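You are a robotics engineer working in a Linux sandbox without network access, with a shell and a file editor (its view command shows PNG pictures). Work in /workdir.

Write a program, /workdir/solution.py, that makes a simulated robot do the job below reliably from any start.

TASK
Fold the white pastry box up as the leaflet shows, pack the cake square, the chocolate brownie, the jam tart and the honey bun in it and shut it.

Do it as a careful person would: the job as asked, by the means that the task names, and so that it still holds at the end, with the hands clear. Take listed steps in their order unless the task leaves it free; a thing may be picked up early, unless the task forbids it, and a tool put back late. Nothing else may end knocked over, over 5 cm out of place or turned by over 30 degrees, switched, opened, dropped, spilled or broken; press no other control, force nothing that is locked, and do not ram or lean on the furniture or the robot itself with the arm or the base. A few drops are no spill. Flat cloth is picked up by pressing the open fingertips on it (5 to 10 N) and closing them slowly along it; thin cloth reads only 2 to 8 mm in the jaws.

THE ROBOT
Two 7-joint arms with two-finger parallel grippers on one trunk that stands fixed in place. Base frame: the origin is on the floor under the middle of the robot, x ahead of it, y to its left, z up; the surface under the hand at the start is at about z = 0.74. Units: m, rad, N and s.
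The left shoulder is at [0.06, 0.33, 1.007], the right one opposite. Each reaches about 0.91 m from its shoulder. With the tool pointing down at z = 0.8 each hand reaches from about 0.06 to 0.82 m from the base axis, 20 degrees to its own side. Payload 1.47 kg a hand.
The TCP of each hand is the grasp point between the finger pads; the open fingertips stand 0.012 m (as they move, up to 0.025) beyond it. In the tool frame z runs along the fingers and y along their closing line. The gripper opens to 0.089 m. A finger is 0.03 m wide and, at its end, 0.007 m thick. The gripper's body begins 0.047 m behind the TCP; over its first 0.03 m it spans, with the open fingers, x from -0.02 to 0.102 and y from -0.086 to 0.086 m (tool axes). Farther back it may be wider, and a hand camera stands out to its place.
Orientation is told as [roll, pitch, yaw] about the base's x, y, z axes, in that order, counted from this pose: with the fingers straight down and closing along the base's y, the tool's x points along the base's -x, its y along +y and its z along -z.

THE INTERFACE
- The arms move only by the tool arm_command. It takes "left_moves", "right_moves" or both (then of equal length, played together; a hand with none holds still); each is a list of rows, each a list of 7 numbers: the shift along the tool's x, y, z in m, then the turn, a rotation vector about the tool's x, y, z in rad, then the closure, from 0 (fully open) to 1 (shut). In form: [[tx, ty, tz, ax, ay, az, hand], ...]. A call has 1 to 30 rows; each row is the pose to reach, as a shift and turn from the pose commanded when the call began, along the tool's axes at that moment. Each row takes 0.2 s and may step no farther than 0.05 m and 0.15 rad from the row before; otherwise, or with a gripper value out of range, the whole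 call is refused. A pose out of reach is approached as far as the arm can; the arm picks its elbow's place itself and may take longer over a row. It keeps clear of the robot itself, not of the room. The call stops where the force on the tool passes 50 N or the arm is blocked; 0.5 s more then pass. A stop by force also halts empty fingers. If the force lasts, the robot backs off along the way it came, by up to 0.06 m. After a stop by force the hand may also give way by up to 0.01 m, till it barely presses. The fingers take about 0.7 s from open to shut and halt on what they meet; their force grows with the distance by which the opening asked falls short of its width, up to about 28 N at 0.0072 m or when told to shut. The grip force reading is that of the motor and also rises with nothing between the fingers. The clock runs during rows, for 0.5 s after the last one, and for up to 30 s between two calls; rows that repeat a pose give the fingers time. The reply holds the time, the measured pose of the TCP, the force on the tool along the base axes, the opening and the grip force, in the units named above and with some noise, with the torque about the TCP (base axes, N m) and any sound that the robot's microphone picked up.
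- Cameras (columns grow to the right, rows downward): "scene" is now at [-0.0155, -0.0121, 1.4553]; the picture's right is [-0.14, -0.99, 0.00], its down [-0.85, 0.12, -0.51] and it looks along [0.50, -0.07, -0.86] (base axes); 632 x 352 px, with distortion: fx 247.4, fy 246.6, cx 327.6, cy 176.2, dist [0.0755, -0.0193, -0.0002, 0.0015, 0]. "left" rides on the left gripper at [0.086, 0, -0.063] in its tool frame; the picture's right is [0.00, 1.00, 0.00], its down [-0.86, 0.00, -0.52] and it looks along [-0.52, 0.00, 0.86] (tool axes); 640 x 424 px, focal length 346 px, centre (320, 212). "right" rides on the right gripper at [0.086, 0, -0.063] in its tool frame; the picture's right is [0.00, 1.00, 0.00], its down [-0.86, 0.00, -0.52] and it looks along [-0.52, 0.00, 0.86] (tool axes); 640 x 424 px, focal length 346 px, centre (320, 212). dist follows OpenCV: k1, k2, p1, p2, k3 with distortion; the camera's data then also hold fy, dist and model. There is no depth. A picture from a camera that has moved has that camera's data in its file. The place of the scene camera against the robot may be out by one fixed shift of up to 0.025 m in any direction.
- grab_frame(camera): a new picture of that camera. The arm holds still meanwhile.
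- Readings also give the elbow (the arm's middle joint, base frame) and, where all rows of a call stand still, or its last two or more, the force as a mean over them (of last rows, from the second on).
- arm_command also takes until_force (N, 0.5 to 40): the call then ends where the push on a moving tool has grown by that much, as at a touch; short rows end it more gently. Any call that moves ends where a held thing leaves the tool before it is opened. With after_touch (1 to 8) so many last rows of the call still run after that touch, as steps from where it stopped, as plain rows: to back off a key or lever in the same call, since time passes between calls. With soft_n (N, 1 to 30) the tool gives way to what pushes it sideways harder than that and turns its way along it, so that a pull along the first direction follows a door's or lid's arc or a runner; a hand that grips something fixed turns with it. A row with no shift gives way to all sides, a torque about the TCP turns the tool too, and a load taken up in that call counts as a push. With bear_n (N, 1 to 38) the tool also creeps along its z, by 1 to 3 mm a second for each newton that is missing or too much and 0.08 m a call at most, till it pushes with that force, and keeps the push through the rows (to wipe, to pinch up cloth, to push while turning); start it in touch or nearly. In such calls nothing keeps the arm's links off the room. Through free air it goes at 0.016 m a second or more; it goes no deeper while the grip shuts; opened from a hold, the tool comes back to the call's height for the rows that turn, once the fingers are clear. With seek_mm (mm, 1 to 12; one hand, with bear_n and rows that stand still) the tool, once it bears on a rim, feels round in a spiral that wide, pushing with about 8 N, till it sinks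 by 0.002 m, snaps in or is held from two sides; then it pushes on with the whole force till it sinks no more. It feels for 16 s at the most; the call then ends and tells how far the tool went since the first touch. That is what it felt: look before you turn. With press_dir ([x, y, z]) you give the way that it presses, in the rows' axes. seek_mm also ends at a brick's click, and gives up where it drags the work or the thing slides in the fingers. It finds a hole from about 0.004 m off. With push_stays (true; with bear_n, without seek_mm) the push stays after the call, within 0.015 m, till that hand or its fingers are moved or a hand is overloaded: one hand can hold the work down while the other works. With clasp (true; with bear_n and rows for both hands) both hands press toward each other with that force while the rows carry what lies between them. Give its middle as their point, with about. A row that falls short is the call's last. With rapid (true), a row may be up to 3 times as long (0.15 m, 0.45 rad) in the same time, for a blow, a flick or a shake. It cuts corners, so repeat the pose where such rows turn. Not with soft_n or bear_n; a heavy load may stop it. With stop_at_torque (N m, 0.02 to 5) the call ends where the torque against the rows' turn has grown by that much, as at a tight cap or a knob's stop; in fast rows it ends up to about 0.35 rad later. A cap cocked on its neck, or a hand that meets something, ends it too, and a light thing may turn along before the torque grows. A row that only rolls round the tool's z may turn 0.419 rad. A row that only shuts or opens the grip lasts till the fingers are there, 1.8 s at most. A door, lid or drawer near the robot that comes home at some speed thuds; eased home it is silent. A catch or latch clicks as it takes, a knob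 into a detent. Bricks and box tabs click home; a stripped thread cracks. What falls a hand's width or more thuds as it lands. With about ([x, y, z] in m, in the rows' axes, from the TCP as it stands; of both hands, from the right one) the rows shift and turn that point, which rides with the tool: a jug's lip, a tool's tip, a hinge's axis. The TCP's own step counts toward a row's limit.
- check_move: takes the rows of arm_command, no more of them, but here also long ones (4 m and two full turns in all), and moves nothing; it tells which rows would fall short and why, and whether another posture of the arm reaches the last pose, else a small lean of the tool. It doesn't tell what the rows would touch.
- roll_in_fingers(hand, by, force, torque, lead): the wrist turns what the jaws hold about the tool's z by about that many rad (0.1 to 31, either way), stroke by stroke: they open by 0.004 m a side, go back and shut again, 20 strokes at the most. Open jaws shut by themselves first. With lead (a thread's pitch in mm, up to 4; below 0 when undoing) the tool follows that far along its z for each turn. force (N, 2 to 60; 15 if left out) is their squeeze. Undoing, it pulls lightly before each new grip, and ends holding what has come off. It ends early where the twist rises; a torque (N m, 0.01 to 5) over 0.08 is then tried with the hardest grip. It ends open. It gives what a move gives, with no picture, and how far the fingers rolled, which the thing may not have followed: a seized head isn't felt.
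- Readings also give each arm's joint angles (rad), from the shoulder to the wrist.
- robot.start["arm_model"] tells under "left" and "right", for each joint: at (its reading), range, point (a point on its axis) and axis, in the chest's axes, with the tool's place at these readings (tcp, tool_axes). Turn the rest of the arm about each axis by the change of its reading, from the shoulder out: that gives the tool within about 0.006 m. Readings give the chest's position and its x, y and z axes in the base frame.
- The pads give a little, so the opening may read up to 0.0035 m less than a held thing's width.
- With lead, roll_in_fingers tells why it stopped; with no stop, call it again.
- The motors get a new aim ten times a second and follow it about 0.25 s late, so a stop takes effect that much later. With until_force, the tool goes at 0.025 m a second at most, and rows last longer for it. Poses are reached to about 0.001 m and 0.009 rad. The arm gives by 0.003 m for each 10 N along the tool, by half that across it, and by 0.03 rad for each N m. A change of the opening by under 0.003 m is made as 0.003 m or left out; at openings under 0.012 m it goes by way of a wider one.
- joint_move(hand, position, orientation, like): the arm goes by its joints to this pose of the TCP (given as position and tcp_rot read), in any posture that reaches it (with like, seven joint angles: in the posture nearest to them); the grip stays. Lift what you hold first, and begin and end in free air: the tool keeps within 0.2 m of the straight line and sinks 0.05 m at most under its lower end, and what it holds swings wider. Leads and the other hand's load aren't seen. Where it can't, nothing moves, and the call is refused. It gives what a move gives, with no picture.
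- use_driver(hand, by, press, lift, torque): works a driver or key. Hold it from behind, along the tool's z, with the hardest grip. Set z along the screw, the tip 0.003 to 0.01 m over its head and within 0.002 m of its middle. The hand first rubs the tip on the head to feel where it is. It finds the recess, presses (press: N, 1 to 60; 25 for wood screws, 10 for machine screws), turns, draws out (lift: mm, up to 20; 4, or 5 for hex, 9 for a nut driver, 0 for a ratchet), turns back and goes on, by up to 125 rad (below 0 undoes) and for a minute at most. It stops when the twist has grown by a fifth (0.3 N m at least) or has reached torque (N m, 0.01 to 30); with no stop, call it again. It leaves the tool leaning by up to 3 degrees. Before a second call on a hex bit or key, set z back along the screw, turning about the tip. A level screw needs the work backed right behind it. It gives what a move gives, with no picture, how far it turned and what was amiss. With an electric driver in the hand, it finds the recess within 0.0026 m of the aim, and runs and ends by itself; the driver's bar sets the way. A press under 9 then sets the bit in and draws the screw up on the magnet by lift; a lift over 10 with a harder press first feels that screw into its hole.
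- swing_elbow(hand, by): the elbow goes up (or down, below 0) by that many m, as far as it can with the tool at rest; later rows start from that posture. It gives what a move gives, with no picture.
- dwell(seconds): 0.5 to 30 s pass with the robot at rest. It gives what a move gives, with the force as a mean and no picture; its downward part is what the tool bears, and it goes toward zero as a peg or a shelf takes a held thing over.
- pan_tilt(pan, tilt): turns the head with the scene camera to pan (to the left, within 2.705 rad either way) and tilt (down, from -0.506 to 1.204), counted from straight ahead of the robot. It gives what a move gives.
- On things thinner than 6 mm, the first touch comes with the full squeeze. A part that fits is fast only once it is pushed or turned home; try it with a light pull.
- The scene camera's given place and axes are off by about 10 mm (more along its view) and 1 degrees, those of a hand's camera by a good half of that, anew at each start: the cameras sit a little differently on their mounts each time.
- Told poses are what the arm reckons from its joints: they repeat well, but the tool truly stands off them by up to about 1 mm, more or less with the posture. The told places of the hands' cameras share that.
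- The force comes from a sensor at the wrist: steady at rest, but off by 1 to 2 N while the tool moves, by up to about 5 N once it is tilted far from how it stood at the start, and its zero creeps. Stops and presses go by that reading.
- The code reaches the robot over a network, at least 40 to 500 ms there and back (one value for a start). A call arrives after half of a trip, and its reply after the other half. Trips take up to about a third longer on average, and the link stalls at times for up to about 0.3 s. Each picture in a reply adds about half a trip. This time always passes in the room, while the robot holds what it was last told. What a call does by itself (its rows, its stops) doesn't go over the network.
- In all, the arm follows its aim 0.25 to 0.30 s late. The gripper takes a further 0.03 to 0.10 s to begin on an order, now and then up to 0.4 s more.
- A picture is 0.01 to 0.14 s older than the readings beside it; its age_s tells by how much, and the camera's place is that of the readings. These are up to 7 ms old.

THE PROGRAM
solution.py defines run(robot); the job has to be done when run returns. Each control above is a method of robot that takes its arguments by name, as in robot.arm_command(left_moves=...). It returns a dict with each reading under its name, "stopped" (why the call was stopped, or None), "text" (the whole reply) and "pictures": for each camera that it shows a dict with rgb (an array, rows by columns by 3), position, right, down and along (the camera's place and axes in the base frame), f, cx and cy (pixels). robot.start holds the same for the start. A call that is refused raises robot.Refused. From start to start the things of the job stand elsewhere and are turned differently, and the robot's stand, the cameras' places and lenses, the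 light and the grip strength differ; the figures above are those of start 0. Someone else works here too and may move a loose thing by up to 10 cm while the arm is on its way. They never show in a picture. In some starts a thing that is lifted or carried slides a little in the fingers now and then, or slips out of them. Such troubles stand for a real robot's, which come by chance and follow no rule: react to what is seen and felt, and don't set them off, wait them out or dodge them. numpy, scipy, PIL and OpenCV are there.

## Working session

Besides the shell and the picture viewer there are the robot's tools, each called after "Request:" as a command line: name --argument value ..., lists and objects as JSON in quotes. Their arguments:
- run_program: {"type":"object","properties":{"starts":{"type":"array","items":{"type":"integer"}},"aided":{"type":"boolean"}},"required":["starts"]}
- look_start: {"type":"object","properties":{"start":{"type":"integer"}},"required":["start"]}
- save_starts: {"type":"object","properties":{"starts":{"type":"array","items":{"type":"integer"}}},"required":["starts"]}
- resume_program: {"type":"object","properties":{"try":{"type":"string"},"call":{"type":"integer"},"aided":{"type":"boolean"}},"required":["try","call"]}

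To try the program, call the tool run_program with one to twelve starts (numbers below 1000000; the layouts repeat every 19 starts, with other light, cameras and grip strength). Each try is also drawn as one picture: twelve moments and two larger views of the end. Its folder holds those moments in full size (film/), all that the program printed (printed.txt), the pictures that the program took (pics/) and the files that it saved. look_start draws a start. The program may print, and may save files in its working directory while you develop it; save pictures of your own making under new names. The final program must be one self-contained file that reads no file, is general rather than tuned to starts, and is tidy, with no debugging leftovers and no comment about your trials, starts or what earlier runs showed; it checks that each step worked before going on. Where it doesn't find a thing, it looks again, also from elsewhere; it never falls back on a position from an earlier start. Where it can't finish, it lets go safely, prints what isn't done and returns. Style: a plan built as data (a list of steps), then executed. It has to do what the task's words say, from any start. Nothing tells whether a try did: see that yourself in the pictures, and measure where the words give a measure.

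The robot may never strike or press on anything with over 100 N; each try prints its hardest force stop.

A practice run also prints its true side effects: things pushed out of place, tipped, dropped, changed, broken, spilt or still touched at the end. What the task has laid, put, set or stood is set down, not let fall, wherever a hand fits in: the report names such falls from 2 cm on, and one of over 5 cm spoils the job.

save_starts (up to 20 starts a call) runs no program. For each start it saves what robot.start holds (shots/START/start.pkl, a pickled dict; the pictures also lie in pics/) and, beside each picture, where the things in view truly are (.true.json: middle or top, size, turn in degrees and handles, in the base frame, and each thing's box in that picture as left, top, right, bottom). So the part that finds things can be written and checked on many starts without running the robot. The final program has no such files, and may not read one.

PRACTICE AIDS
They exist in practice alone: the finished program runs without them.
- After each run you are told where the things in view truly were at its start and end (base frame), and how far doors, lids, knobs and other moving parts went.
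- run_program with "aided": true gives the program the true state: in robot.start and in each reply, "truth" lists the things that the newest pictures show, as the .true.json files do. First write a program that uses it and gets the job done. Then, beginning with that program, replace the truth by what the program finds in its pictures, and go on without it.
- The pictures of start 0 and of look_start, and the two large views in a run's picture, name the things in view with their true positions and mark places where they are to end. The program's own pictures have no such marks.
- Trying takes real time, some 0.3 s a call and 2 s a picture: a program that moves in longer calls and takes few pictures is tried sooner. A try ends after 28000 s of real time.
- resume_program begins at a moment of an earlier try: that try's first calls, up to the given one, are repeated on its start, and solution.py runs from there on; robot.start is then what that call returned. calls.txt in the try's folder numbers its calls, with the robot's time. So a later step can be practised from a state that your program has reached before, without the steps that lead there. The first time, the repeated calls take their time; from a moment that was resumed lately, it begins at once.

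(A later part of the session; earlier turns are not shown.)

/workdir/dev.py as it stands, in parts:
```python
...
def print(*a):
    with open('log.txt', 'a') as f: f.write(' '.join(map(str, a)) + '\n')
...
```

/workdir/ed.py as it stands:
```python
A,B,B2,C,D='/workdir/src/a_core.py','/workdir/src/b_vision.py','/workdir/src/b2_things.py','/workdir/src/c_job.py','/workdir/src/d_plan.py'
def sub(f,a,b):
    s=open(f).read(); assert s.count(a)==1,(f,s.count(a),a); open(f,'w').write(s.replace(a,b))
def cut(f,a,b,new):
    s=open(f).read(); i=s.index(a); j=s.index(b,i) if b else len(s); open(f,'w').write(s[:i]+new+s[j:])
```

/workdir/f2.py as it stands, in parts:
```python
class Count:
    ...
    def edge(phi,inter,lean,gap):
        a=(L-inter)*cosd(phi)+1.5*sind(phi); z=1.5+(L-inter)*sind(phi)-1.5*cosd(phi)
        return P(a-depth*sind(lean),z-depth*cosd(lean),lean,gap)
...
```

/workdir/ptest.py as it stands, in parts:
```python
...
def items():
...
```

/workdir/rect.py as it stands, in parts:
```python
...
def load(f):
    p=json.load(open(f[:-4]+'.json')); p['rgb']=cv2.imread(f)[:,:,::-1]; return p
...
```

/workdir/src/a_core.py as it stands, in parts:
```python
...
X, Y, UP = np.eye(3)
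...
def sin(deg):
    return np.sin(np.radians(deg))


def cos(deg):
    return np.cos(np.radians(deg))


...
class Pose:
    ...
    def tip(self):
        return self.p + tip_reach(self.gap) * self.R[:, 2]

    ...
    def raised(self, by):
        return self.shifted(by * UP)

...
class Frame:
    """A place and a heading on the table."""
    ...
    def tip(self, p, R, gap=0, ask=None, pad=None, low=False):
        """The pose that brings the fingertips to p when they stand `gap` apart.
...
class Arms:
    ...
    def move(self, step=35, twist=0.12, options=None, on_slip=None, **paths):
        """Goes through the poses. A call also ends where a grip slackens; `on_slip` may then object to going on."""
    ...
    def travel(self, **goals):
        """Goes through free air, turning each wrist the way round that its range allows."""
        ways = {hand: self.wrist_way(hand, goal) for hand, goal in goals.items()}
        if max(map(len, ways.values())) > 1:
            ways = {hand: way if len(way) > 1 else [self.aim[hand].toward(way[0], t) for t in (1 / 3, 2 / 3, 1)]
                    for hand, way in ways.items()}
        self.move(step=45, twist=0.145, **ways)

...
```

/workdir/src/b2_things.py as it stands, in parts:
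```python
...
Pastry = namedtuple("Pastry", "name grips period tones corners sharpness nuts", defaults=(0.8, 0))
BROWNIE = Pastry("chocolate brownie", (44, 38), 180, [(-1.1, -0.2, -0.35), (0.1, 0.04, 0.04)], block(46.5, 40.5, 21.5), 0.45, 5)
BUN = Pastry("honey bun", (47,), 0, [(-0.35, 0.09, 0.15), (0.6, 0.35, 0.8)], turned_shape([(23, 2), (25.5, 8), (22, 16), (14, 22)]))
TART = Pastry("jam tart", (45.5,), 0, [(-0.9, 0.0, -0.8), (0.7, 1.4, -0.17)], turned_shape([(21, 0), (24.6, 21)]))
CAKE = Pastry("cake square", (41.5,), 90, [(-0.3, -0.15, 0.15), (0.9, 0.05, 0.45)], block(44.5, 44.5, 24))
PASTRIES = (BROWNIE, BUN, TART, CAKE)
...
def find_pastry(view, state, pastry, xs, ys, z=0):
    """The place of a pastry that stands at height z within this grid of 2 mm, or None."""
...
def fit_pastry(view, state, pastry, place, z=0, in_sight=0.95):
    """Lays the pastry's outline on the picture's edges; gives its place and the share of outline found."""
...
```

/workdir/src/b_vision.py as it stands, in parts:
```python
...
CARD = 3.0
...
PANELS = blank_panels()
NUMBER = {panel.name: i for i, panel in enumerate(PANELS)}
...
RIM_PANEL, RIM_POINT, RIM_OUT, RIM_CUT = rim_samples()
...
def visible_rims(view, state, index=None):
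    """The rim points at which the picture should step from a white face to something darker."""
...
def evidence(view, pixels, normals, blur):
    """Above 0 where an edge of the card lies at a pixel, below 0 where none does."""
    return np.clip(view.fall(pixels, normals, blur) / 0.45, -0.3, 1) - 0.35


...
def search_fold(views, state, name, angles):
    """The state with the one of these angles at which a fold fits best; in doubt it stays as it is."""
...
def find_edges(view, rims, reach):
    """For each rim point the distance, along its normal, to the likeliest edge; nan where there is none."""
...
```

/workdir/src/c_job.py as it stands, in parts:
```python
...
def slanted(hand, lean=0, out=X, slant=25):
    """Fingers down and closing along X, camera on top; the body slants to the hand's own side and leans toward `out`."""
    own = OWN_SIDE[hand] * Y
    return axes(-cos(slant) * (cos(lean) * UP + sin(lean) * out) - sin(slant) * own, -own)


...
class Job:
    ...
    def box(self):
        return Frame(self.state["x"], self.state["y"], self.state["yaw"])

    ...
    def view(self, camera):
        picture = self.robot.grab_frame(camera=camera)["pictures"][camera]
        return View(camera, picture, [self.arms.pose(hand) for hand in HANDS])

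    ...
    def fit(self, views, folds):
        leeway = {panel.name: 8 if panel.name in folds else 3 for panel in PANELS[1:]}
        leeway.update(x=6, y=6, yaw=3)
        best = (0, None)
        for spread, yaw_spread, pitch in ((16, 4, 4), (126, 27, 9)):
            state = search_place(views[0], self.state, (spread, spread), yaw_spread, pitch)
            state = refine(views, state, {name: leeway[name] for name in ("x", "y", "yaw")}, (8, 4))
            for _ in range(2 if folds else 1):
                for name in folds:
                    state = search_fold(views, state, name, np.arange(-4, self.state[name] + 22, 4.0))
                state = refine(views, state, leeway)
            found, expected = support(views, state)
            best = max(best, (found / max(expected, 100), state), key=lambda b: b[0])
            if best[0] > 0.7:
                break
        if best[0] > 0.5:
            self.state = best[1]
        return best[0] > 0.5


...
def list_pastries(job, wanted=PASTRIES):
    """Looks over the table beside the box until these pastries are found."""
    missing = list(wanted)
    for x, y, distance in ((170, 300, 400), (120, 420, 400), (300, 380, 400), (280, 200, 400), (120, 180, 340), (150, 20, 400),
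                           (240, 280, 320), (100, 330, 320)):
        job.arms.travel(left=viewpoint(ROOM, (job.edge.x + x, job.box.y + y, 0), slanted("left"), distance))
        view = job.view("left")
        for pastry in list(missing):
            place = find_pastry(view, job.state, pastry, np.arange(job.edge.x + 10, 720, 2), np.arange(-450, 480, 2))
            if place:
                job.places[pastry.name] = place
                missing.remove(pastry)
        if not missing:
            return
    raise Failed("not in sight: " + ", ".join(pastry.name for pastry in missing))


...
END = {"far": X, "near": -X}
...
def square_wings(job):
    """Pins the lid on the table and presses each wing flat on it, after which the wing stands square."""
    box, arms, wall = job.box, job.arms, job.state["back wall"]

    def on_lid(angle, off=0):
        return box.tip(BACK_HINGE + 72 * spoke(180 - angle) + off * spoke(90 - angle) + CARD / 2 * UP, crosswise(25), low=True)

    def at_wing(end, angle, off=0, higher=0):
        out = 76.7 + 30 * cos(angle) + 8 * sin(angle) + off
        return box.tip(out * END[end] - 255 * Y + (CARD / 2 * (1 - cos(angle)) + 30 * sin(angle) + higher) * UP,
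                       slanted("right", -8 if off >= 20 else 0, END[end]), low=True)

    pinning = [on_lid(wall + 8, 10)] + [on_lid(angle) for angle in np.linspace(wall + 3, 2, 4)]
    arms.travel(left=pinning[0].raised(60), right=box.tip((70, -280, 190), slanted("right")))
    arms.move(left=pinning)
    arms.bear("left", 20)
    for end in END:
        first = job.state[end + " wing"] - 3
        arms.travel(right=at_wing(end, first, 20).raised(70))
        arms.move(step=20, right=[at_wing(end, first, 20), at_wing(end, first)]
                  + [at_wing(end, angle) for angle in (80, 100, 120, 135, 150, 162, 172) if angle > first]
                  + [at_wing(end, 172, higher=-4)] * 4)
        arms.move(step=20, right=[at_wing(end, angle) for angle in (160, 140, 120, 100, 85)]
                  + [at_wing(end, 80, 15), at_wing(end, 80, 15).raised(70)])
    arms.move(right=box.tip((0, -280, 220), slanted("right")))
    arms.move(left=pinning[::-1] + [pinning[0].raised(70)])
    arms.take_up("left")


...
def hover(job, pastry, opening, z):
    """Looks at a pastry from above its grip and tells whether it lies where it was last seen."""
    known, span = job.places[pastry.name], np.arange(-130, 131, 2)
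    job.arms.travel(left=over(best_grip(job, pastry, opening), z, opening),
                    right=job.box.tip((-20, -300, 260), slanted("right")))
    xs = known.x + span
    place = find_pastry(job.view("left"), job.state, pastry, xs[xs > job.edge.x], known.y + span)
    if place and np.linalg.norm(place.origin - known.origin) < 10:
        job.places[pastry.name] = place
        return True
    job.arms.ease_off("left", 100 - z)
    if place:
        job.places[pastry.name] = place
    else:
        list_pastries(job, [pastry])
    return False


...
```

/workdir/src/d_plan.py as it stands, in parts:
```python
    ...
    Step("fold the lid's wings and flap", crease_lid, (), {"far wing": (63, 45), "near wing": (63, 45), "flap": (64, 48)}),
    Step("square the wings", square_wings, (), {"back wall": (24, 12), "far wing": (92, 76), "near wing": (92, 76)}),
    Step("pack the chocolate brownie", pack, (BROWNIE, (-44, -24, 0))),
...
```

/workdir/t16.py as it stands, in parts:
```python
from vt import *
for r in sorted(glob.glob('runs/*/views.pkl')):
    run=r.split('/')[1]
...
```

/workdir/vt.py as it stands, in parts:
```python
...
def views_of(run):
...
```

```bash
cd /workdir && cat > t17.py <<'E'
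# t17.py RUN call... : sheet of the views taken in these calls -> v/a.png
import sys,glob,pickle,cv2,numpy as np
d=glob.glob(f'/workdir/runs/{sys.argv[1]}*')[0]; want=list(map(int,sys.argv[2:])); L=[]
with open(d+'/views.pkl','rb') as f:
    while True:
        try: o=pickle.load(f)
        except EOFError: break
        if o['n'] in want:
            im=cv2.imdecode(o['pic']['rgb'],1)[...,::-1].copy(); im=cv2.resize(im,(480,318)); cv2.putText(im,str(o['n']),(5,20),0,0.7,(0,255,255),2); L.append(im)
            print(o['n'],{k:(np.round(np.array(v['centre'])*1000).tolist(),v.get('tilt')) for k,v in o['truth'].items() if k in('honey bun','jam tart','cake square','chocolate brownie')})
while len(L)%2 and len(L)>1: L.append(L[0]*0)
cv2.imwrite('v/a.png',np.vstack([np.hstack(L[i:i+2]) for i in range(0,len(L),2)]))
E
python3 t17.py 072_start8 200 212 214 216
```

```text
200 {'cake square': ([525.0, 100.0, 752.0], 0), 'chocolate brownie': ([377.0, -192.0, 754.0], 0), 'jam tart': ([541.0, 197.0, 750.0], 0), 'honey bun': ([401.0, 108.0, 752.0], 0)}
212 {'cake square': ([525.0, 100.0, 752.0], 0), 'chocolate brownie': ([377.0, -192.0, 754.0], 0), 'jam tart': ([541.0, 197.0, 750.0], 0), 'honey bun': ([476.0, 5.0, 752.0], 169)}
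214 {'cake square': ([525.0, 100.0, 752.0], 0), 'chocolate brownie': ([377.0, -192.0, 754.0], 0), 'jam tart': ([541.0, 197.0, 750.0], 0), 'honey bun': ([476.0, 5.0, 752.0], 169)}
216 {'cake square': ([525.0, 100.0, 752.0], 0), 'chocolate brownie': ([377.0, -192.0, 754.0], 0), 'jam tart': ([541.0, 197.0, 750.0], 0), 'honey bun': ([476.0, 5.0, 752.0], 169)}
```

View /workdir/v/a.png

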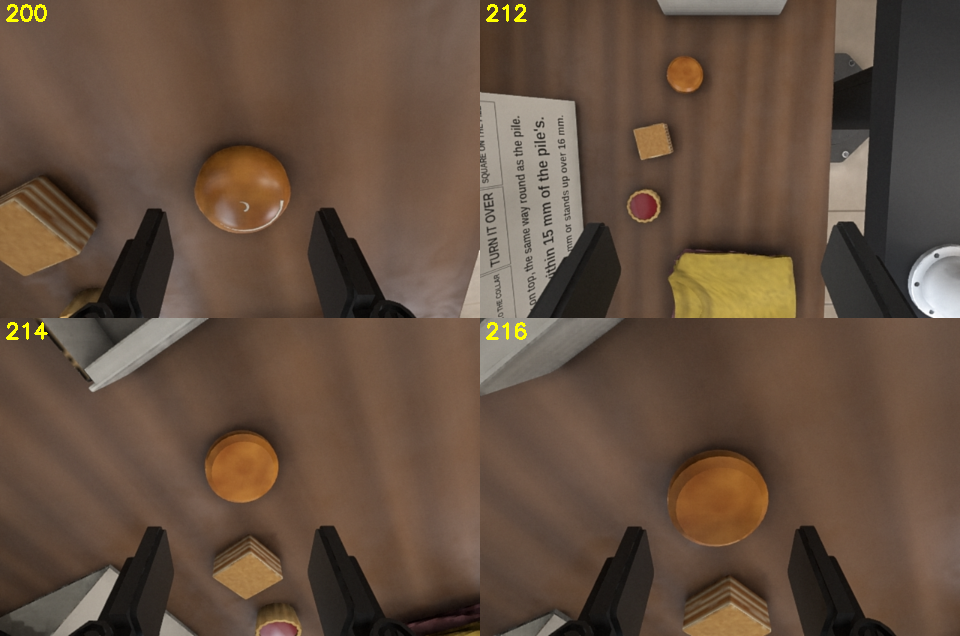

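```bash
cd /workdir
grep -n -A16 '^def search_fold' src/b_vision.py; grep -n -A12 '^def support' src/b_vision.py; cat t11.py
```

```text
223:def search_fold(views, state, name, angles):
224-    """The state with the one of these angles at which a fold fits best; in doubt it stays as it is."""
225-    moved = {name}
226-    for panel in PANELS:
227-        if panel.parent in moved:
228-            moved.add(panel.name)
229-    index = np.flatnonzero(np.isin(RIM_PANEL, [NUMBER[m] for m in moved]))
230-
231-    def score(angle):
232-        rims = [visible_rims(view, {**state, name: angle}, index) for view in views]
233-        seen = sum(evidence(v, r.pixel, r.normal, 2.0).sum() for v, r in zip(views, rims) if len(r.index))
234-        return seen - min(abs(angle - state[name]), 20) / 5
235-
236-    return {**state, name: max(angles, key=score)}
237-
238-
239-def find_edges(view, rims, reach):
286:def support(views, state, names=None):
287-    """How many rim points of these panels the pictures confirm, and how many they should show."""
288-    index = None if names is None else np.flatnonzero(np.isin(RIM_PANEL, [NUMBER[name] for name in names]))
289-    offsets = np.concatenate([find_edges(view, visible_rims(view, state, index), 3) for view in views])
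290-    return int((np.abs(offsets) < 1.5).sum()), len(offsets)
291-
# t11.py RUN... : refit the last views of each step offline
from vt import *
exec(open('src/c_job.py').read()); exec(open('src/d_plan.py').read())
for a in sys.argv[1:]:
    run,*steps=a.split(':'); D=views_of(run); J={}
    with open(glob.glob(f'runs/{run}')[0]+'/jobs.pkl','rb') as f:
        while True:
            try: j=pickle.load(f); J[j[1]]=j[2]['state']
            except EOFError: break
    for i,step in enumerate(PLAN):
        V=[d for d in D if d['tag']==str(i)]
        if not step.folds or not V or steps and str(i) not in steps: continue
        job=Job.__new__(Job); job.state=dict(J[i]); exp={n:u for n,(u,_) in step.folds.items() if u}
        if i in(10,13,19) and i+1 in J: job.state.update({k:J[i+1][k] for k in('x','y','yaw')})
        if i==11 and i+1 in J: job.state.update({'wall top':89,'inner wall':90})
        if i==20: job.state['flap']=86
        for k in range(0,len(V)-1,2):
            job.state.update(exp); t0=time.time(); ok=job.fit([d['view'] for d in V[k:k+2]],exp); t={**V[k]['true'],**V[k+1]['true']}
            err={k:job.state[k]-v for k,v in t.items() if k in job.state}
            print(run,i,ok,f'{time.time()-t0:.1f}s',' '.join(f'{abbr(n)}={job.state[n]:.0f}' for n in exp),'| err',' '.join(f'{abbr(k)}={v:.0f}' for k,v in err.items() if abs(v)>(2.5 if k in('x','y') else 1.2 if k=='yaw' else 6)))
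```

```bash
cd /workdir && cat > e_.py <<'E'
from ed import *
cut(B,'def search_fold(','def find_edges(','''def search_folds(views, state, choices):
    """The state with the one of these choices of angles that fits best; in doubt it stays as it is."""
    moved = set(choices[0])
    for panel in PANELS:
        if panel.parent in moved:
            moved.add(panel.name)
    index = np.flatnonzero(np.isin(RIM_PANEL, [NUMBER[m] for m in moved]))

    def score(choice):
        rims = [visible_rims(view, {**state, **choice}, index) for view in views]
        seen = sum(evidence(v, r.pixel, r.normal, 2.0).sum() for v, r in zip(views, rims) if len(r.index))
        return seen - min(sum(abs(angle - state[name]) for name, angle in choice.items()), 20) / 5

    return {**state, **max(choices, key=score)}


''')
sub(C,'''            for _ in range(2 if folds else 1):
                for name in folds:
                    state = search_fold(views, state, name, np.arange(-4, self.state[name] + 22, 4.0))
''','''            if "lid" in folds:
                state = search_folds(views, state, [{"back wall": wall, "lid": lid, "flap": 86 if wall + lid > 170 else 64}
                                                    for wall in range(24, 92, 4) for lid in range(0, 96, 4)])
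            for _ in range(2 if folds else 1):
                for name in folds:
                    state = search_folds(views, state, [{name: angle} for angle in np.arange(-4, self.state[name] + 22, 4.0)])
''')
sub(C,'''    def at_wing(end, angle, off=0, higher=0):
        out = 76.7 + 30 * cos(angle) + 8 * sin(angle) + off
        return box.tip(out * END[end] - 255 * Y + (CARD / 2 * (1 - cos(angle)) + 30 * sin(angle) + higher) * UP,
                       slanted("right", -8 if off >= 20 else 0, END[end]), low=True)
''','''    def at_wing(end, angle, off=0, higher=0, lean=0):
        out = 76.7 + 30 * cos(angle) + 8 * sin(angle) + off
        return box.tip(out * END[end] - 255 * Y + (CARD / 2 * (1 - cos(angle)) + 30 * sin(angle) + higher) * UP,
                       slanted("right", lean, END[end]), low=True)
''')
sub(C,'''        arms.travel(right=at_wing(end, first, 20).raised(70))
        arms.move(step=20, right=[at_wing(end, first, 20), at_wing(end, first)]
''','''        arms.travel(right=at_wing(end, first, 20, 70, -8))
        arms.move(step=20, right=[at_wing(end, first, 20, 0, -8), at_wing(end, first)]
''')
sub(C,'''        arms.move(step=20, right=[at_wing(end, angle) for angle in (160, 140, 120, 100, 85)]
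                  + [at_wing(end, 80, 15), at_wing(end, 80, 15).raised(70)])
''','''        arms.move(step=20, right=[at_wing(end, angle, 0, higher, lean) for angle, higher, lean
                                  in ((160, 0, 3), (140, 0, 8), (120, 1, 12), (105, 4, 12), (90, 9, 12), (80, 80, 12))])
''')
sub(D,'"far wing": (92, 76), "near wing": (92, 76)','"far wing": (92, 83), "near wing": (92, 83)')
sub(C,'''    place = find_pastry(job.view("left"), job.state, pastry, xs[xs > job.edge.x], known.y + span)
''','''    view = job.view("left")
    place = find_pastry(view, job.state, pastry, xs[xs > job.edge.x], known.y + span)
    if not place:
        outline, share = fit_pastry(view, job.state, pastry, known)
        place = outline if share > 0.7 else None
''')
E
python3 e_.py; sed -i 's/job.state\[.flap.\]=86/job.state["flap"]=86/' t11.py; grep -n 'search_fold(' *.py src/*.py | grep -v solution | head -3; ./mk dev cheat=0; for s in 11 14 15 18 9 10 13; do OMP_NUM_THREADS=1 python3 t11.py 072_start$s:20 > /tmp/o$s.txt 2>&1 & done; wait; cat /tmp/o{11,14,15,18,9,10,13}.txt | cut -c1-150
cat > /tmp/t.py <<'E'
import sys; sys.path.insert(0,'/workdir')
from vt import *
for d in views_of('072_start8'):
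    if d['n'] in (200,214,216,221,223):
        v=d['view']; st={}
        for k in ((476,5),(401,108),(440,60)):
            pl,sh=fit_pastry(v,st,BUN,Frame(*k,0)); print(d['n'],k,pl.origin[:2].round(),round(sh,2),round(fit_pastry(v,st,CAKE,Frame(*k,0))[1],2),end=' | ')
        print()
E
python3 /tmp/t.py 2>&1 | tail -6
```

```text
e_.py:2:cut(B,'def search_fold(','def find_edges(','''def search_folds(views, state, choices):
e_.py:21:                    state = search_fold(views, state, name, np.arange(-4, self.state[name] + 22, 4.0))
072_start11 20 True 10.9s bw=83 lid=92 | err nfe=14 bw=18 lid=45 flap=21
072_start14 20 True 11.1s bw=45 lid=19 | err nfe=18 bw=-11
072_start15 20 True 6.7s bw=53 lid=49 | err ffe=13 nfe=15 bw=-30 flap=36
072_start15 20 True 3.8s bw=52 lid=50 | err ffe=13 nfe=19 bw=-31 flap=49
072_start15 20 True 1.6s bw=56 lid=47 | err ffe=15 nfe=20 fw=-6 bw=-28 lid=-6 flap=50 y=-4
072_start15 20 True 1.6s bw=56 lid=47 | err ffe=15 nfe=21 fw=-7 bw=-27 lid=-7 flap=59 y=-5
072_start18 20 True 7.0s bw=53 lid=44 | err ffe=20 nfe=17 bw=-14
072_start18 20 True 3.8s bw=89 lid=90 | err ffe=20 nfe=17
072_start9 20 True 6.7s bw=85 lid=93 | err ffe=18 nfe=17
072_start10 20 True 6.7s bw=86 lid=89 | err ffe=13 nfe=17
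072_start13 20 True 6.9s bw=91 lid=89 | err nfe=17
200 (476, 5) [478.  12.] 0.02 0.02 | 200 (401, 108) [401. 109.] 0.93 0.47 | 200 (440, 60) [431.  70.] 0.2 0.21 | 
214 (476, 5) [478.  11.] 0.83 0.7 | 214 (401, 108) [414. 104.] 0.07 0.07 | 214 (440, 60) [451.  54.] 0.24 0.27 | 
216 (476, 5) [481.  14.] 0.69 0.58 | 216 (401, 108) [408.  96.] 0.06 0.05 | 216 (440, 60) [452.  56.] 0.21 0.23 | 
221 (476, 5) [479.  11.] 0.84 0.7 | 221 (401, 108) [414. 106.] 0.07 0.06 | 221 (440, 60) [451.  53.] 0.24 0.26 | 
223 (476, 5) [481.  13.] 0.67 0.58 | 223 (401, 108) [412. 100.] 0.05 0.05 | 223 (440, 60) [453.  58.] 0.2 0.23 | 
```

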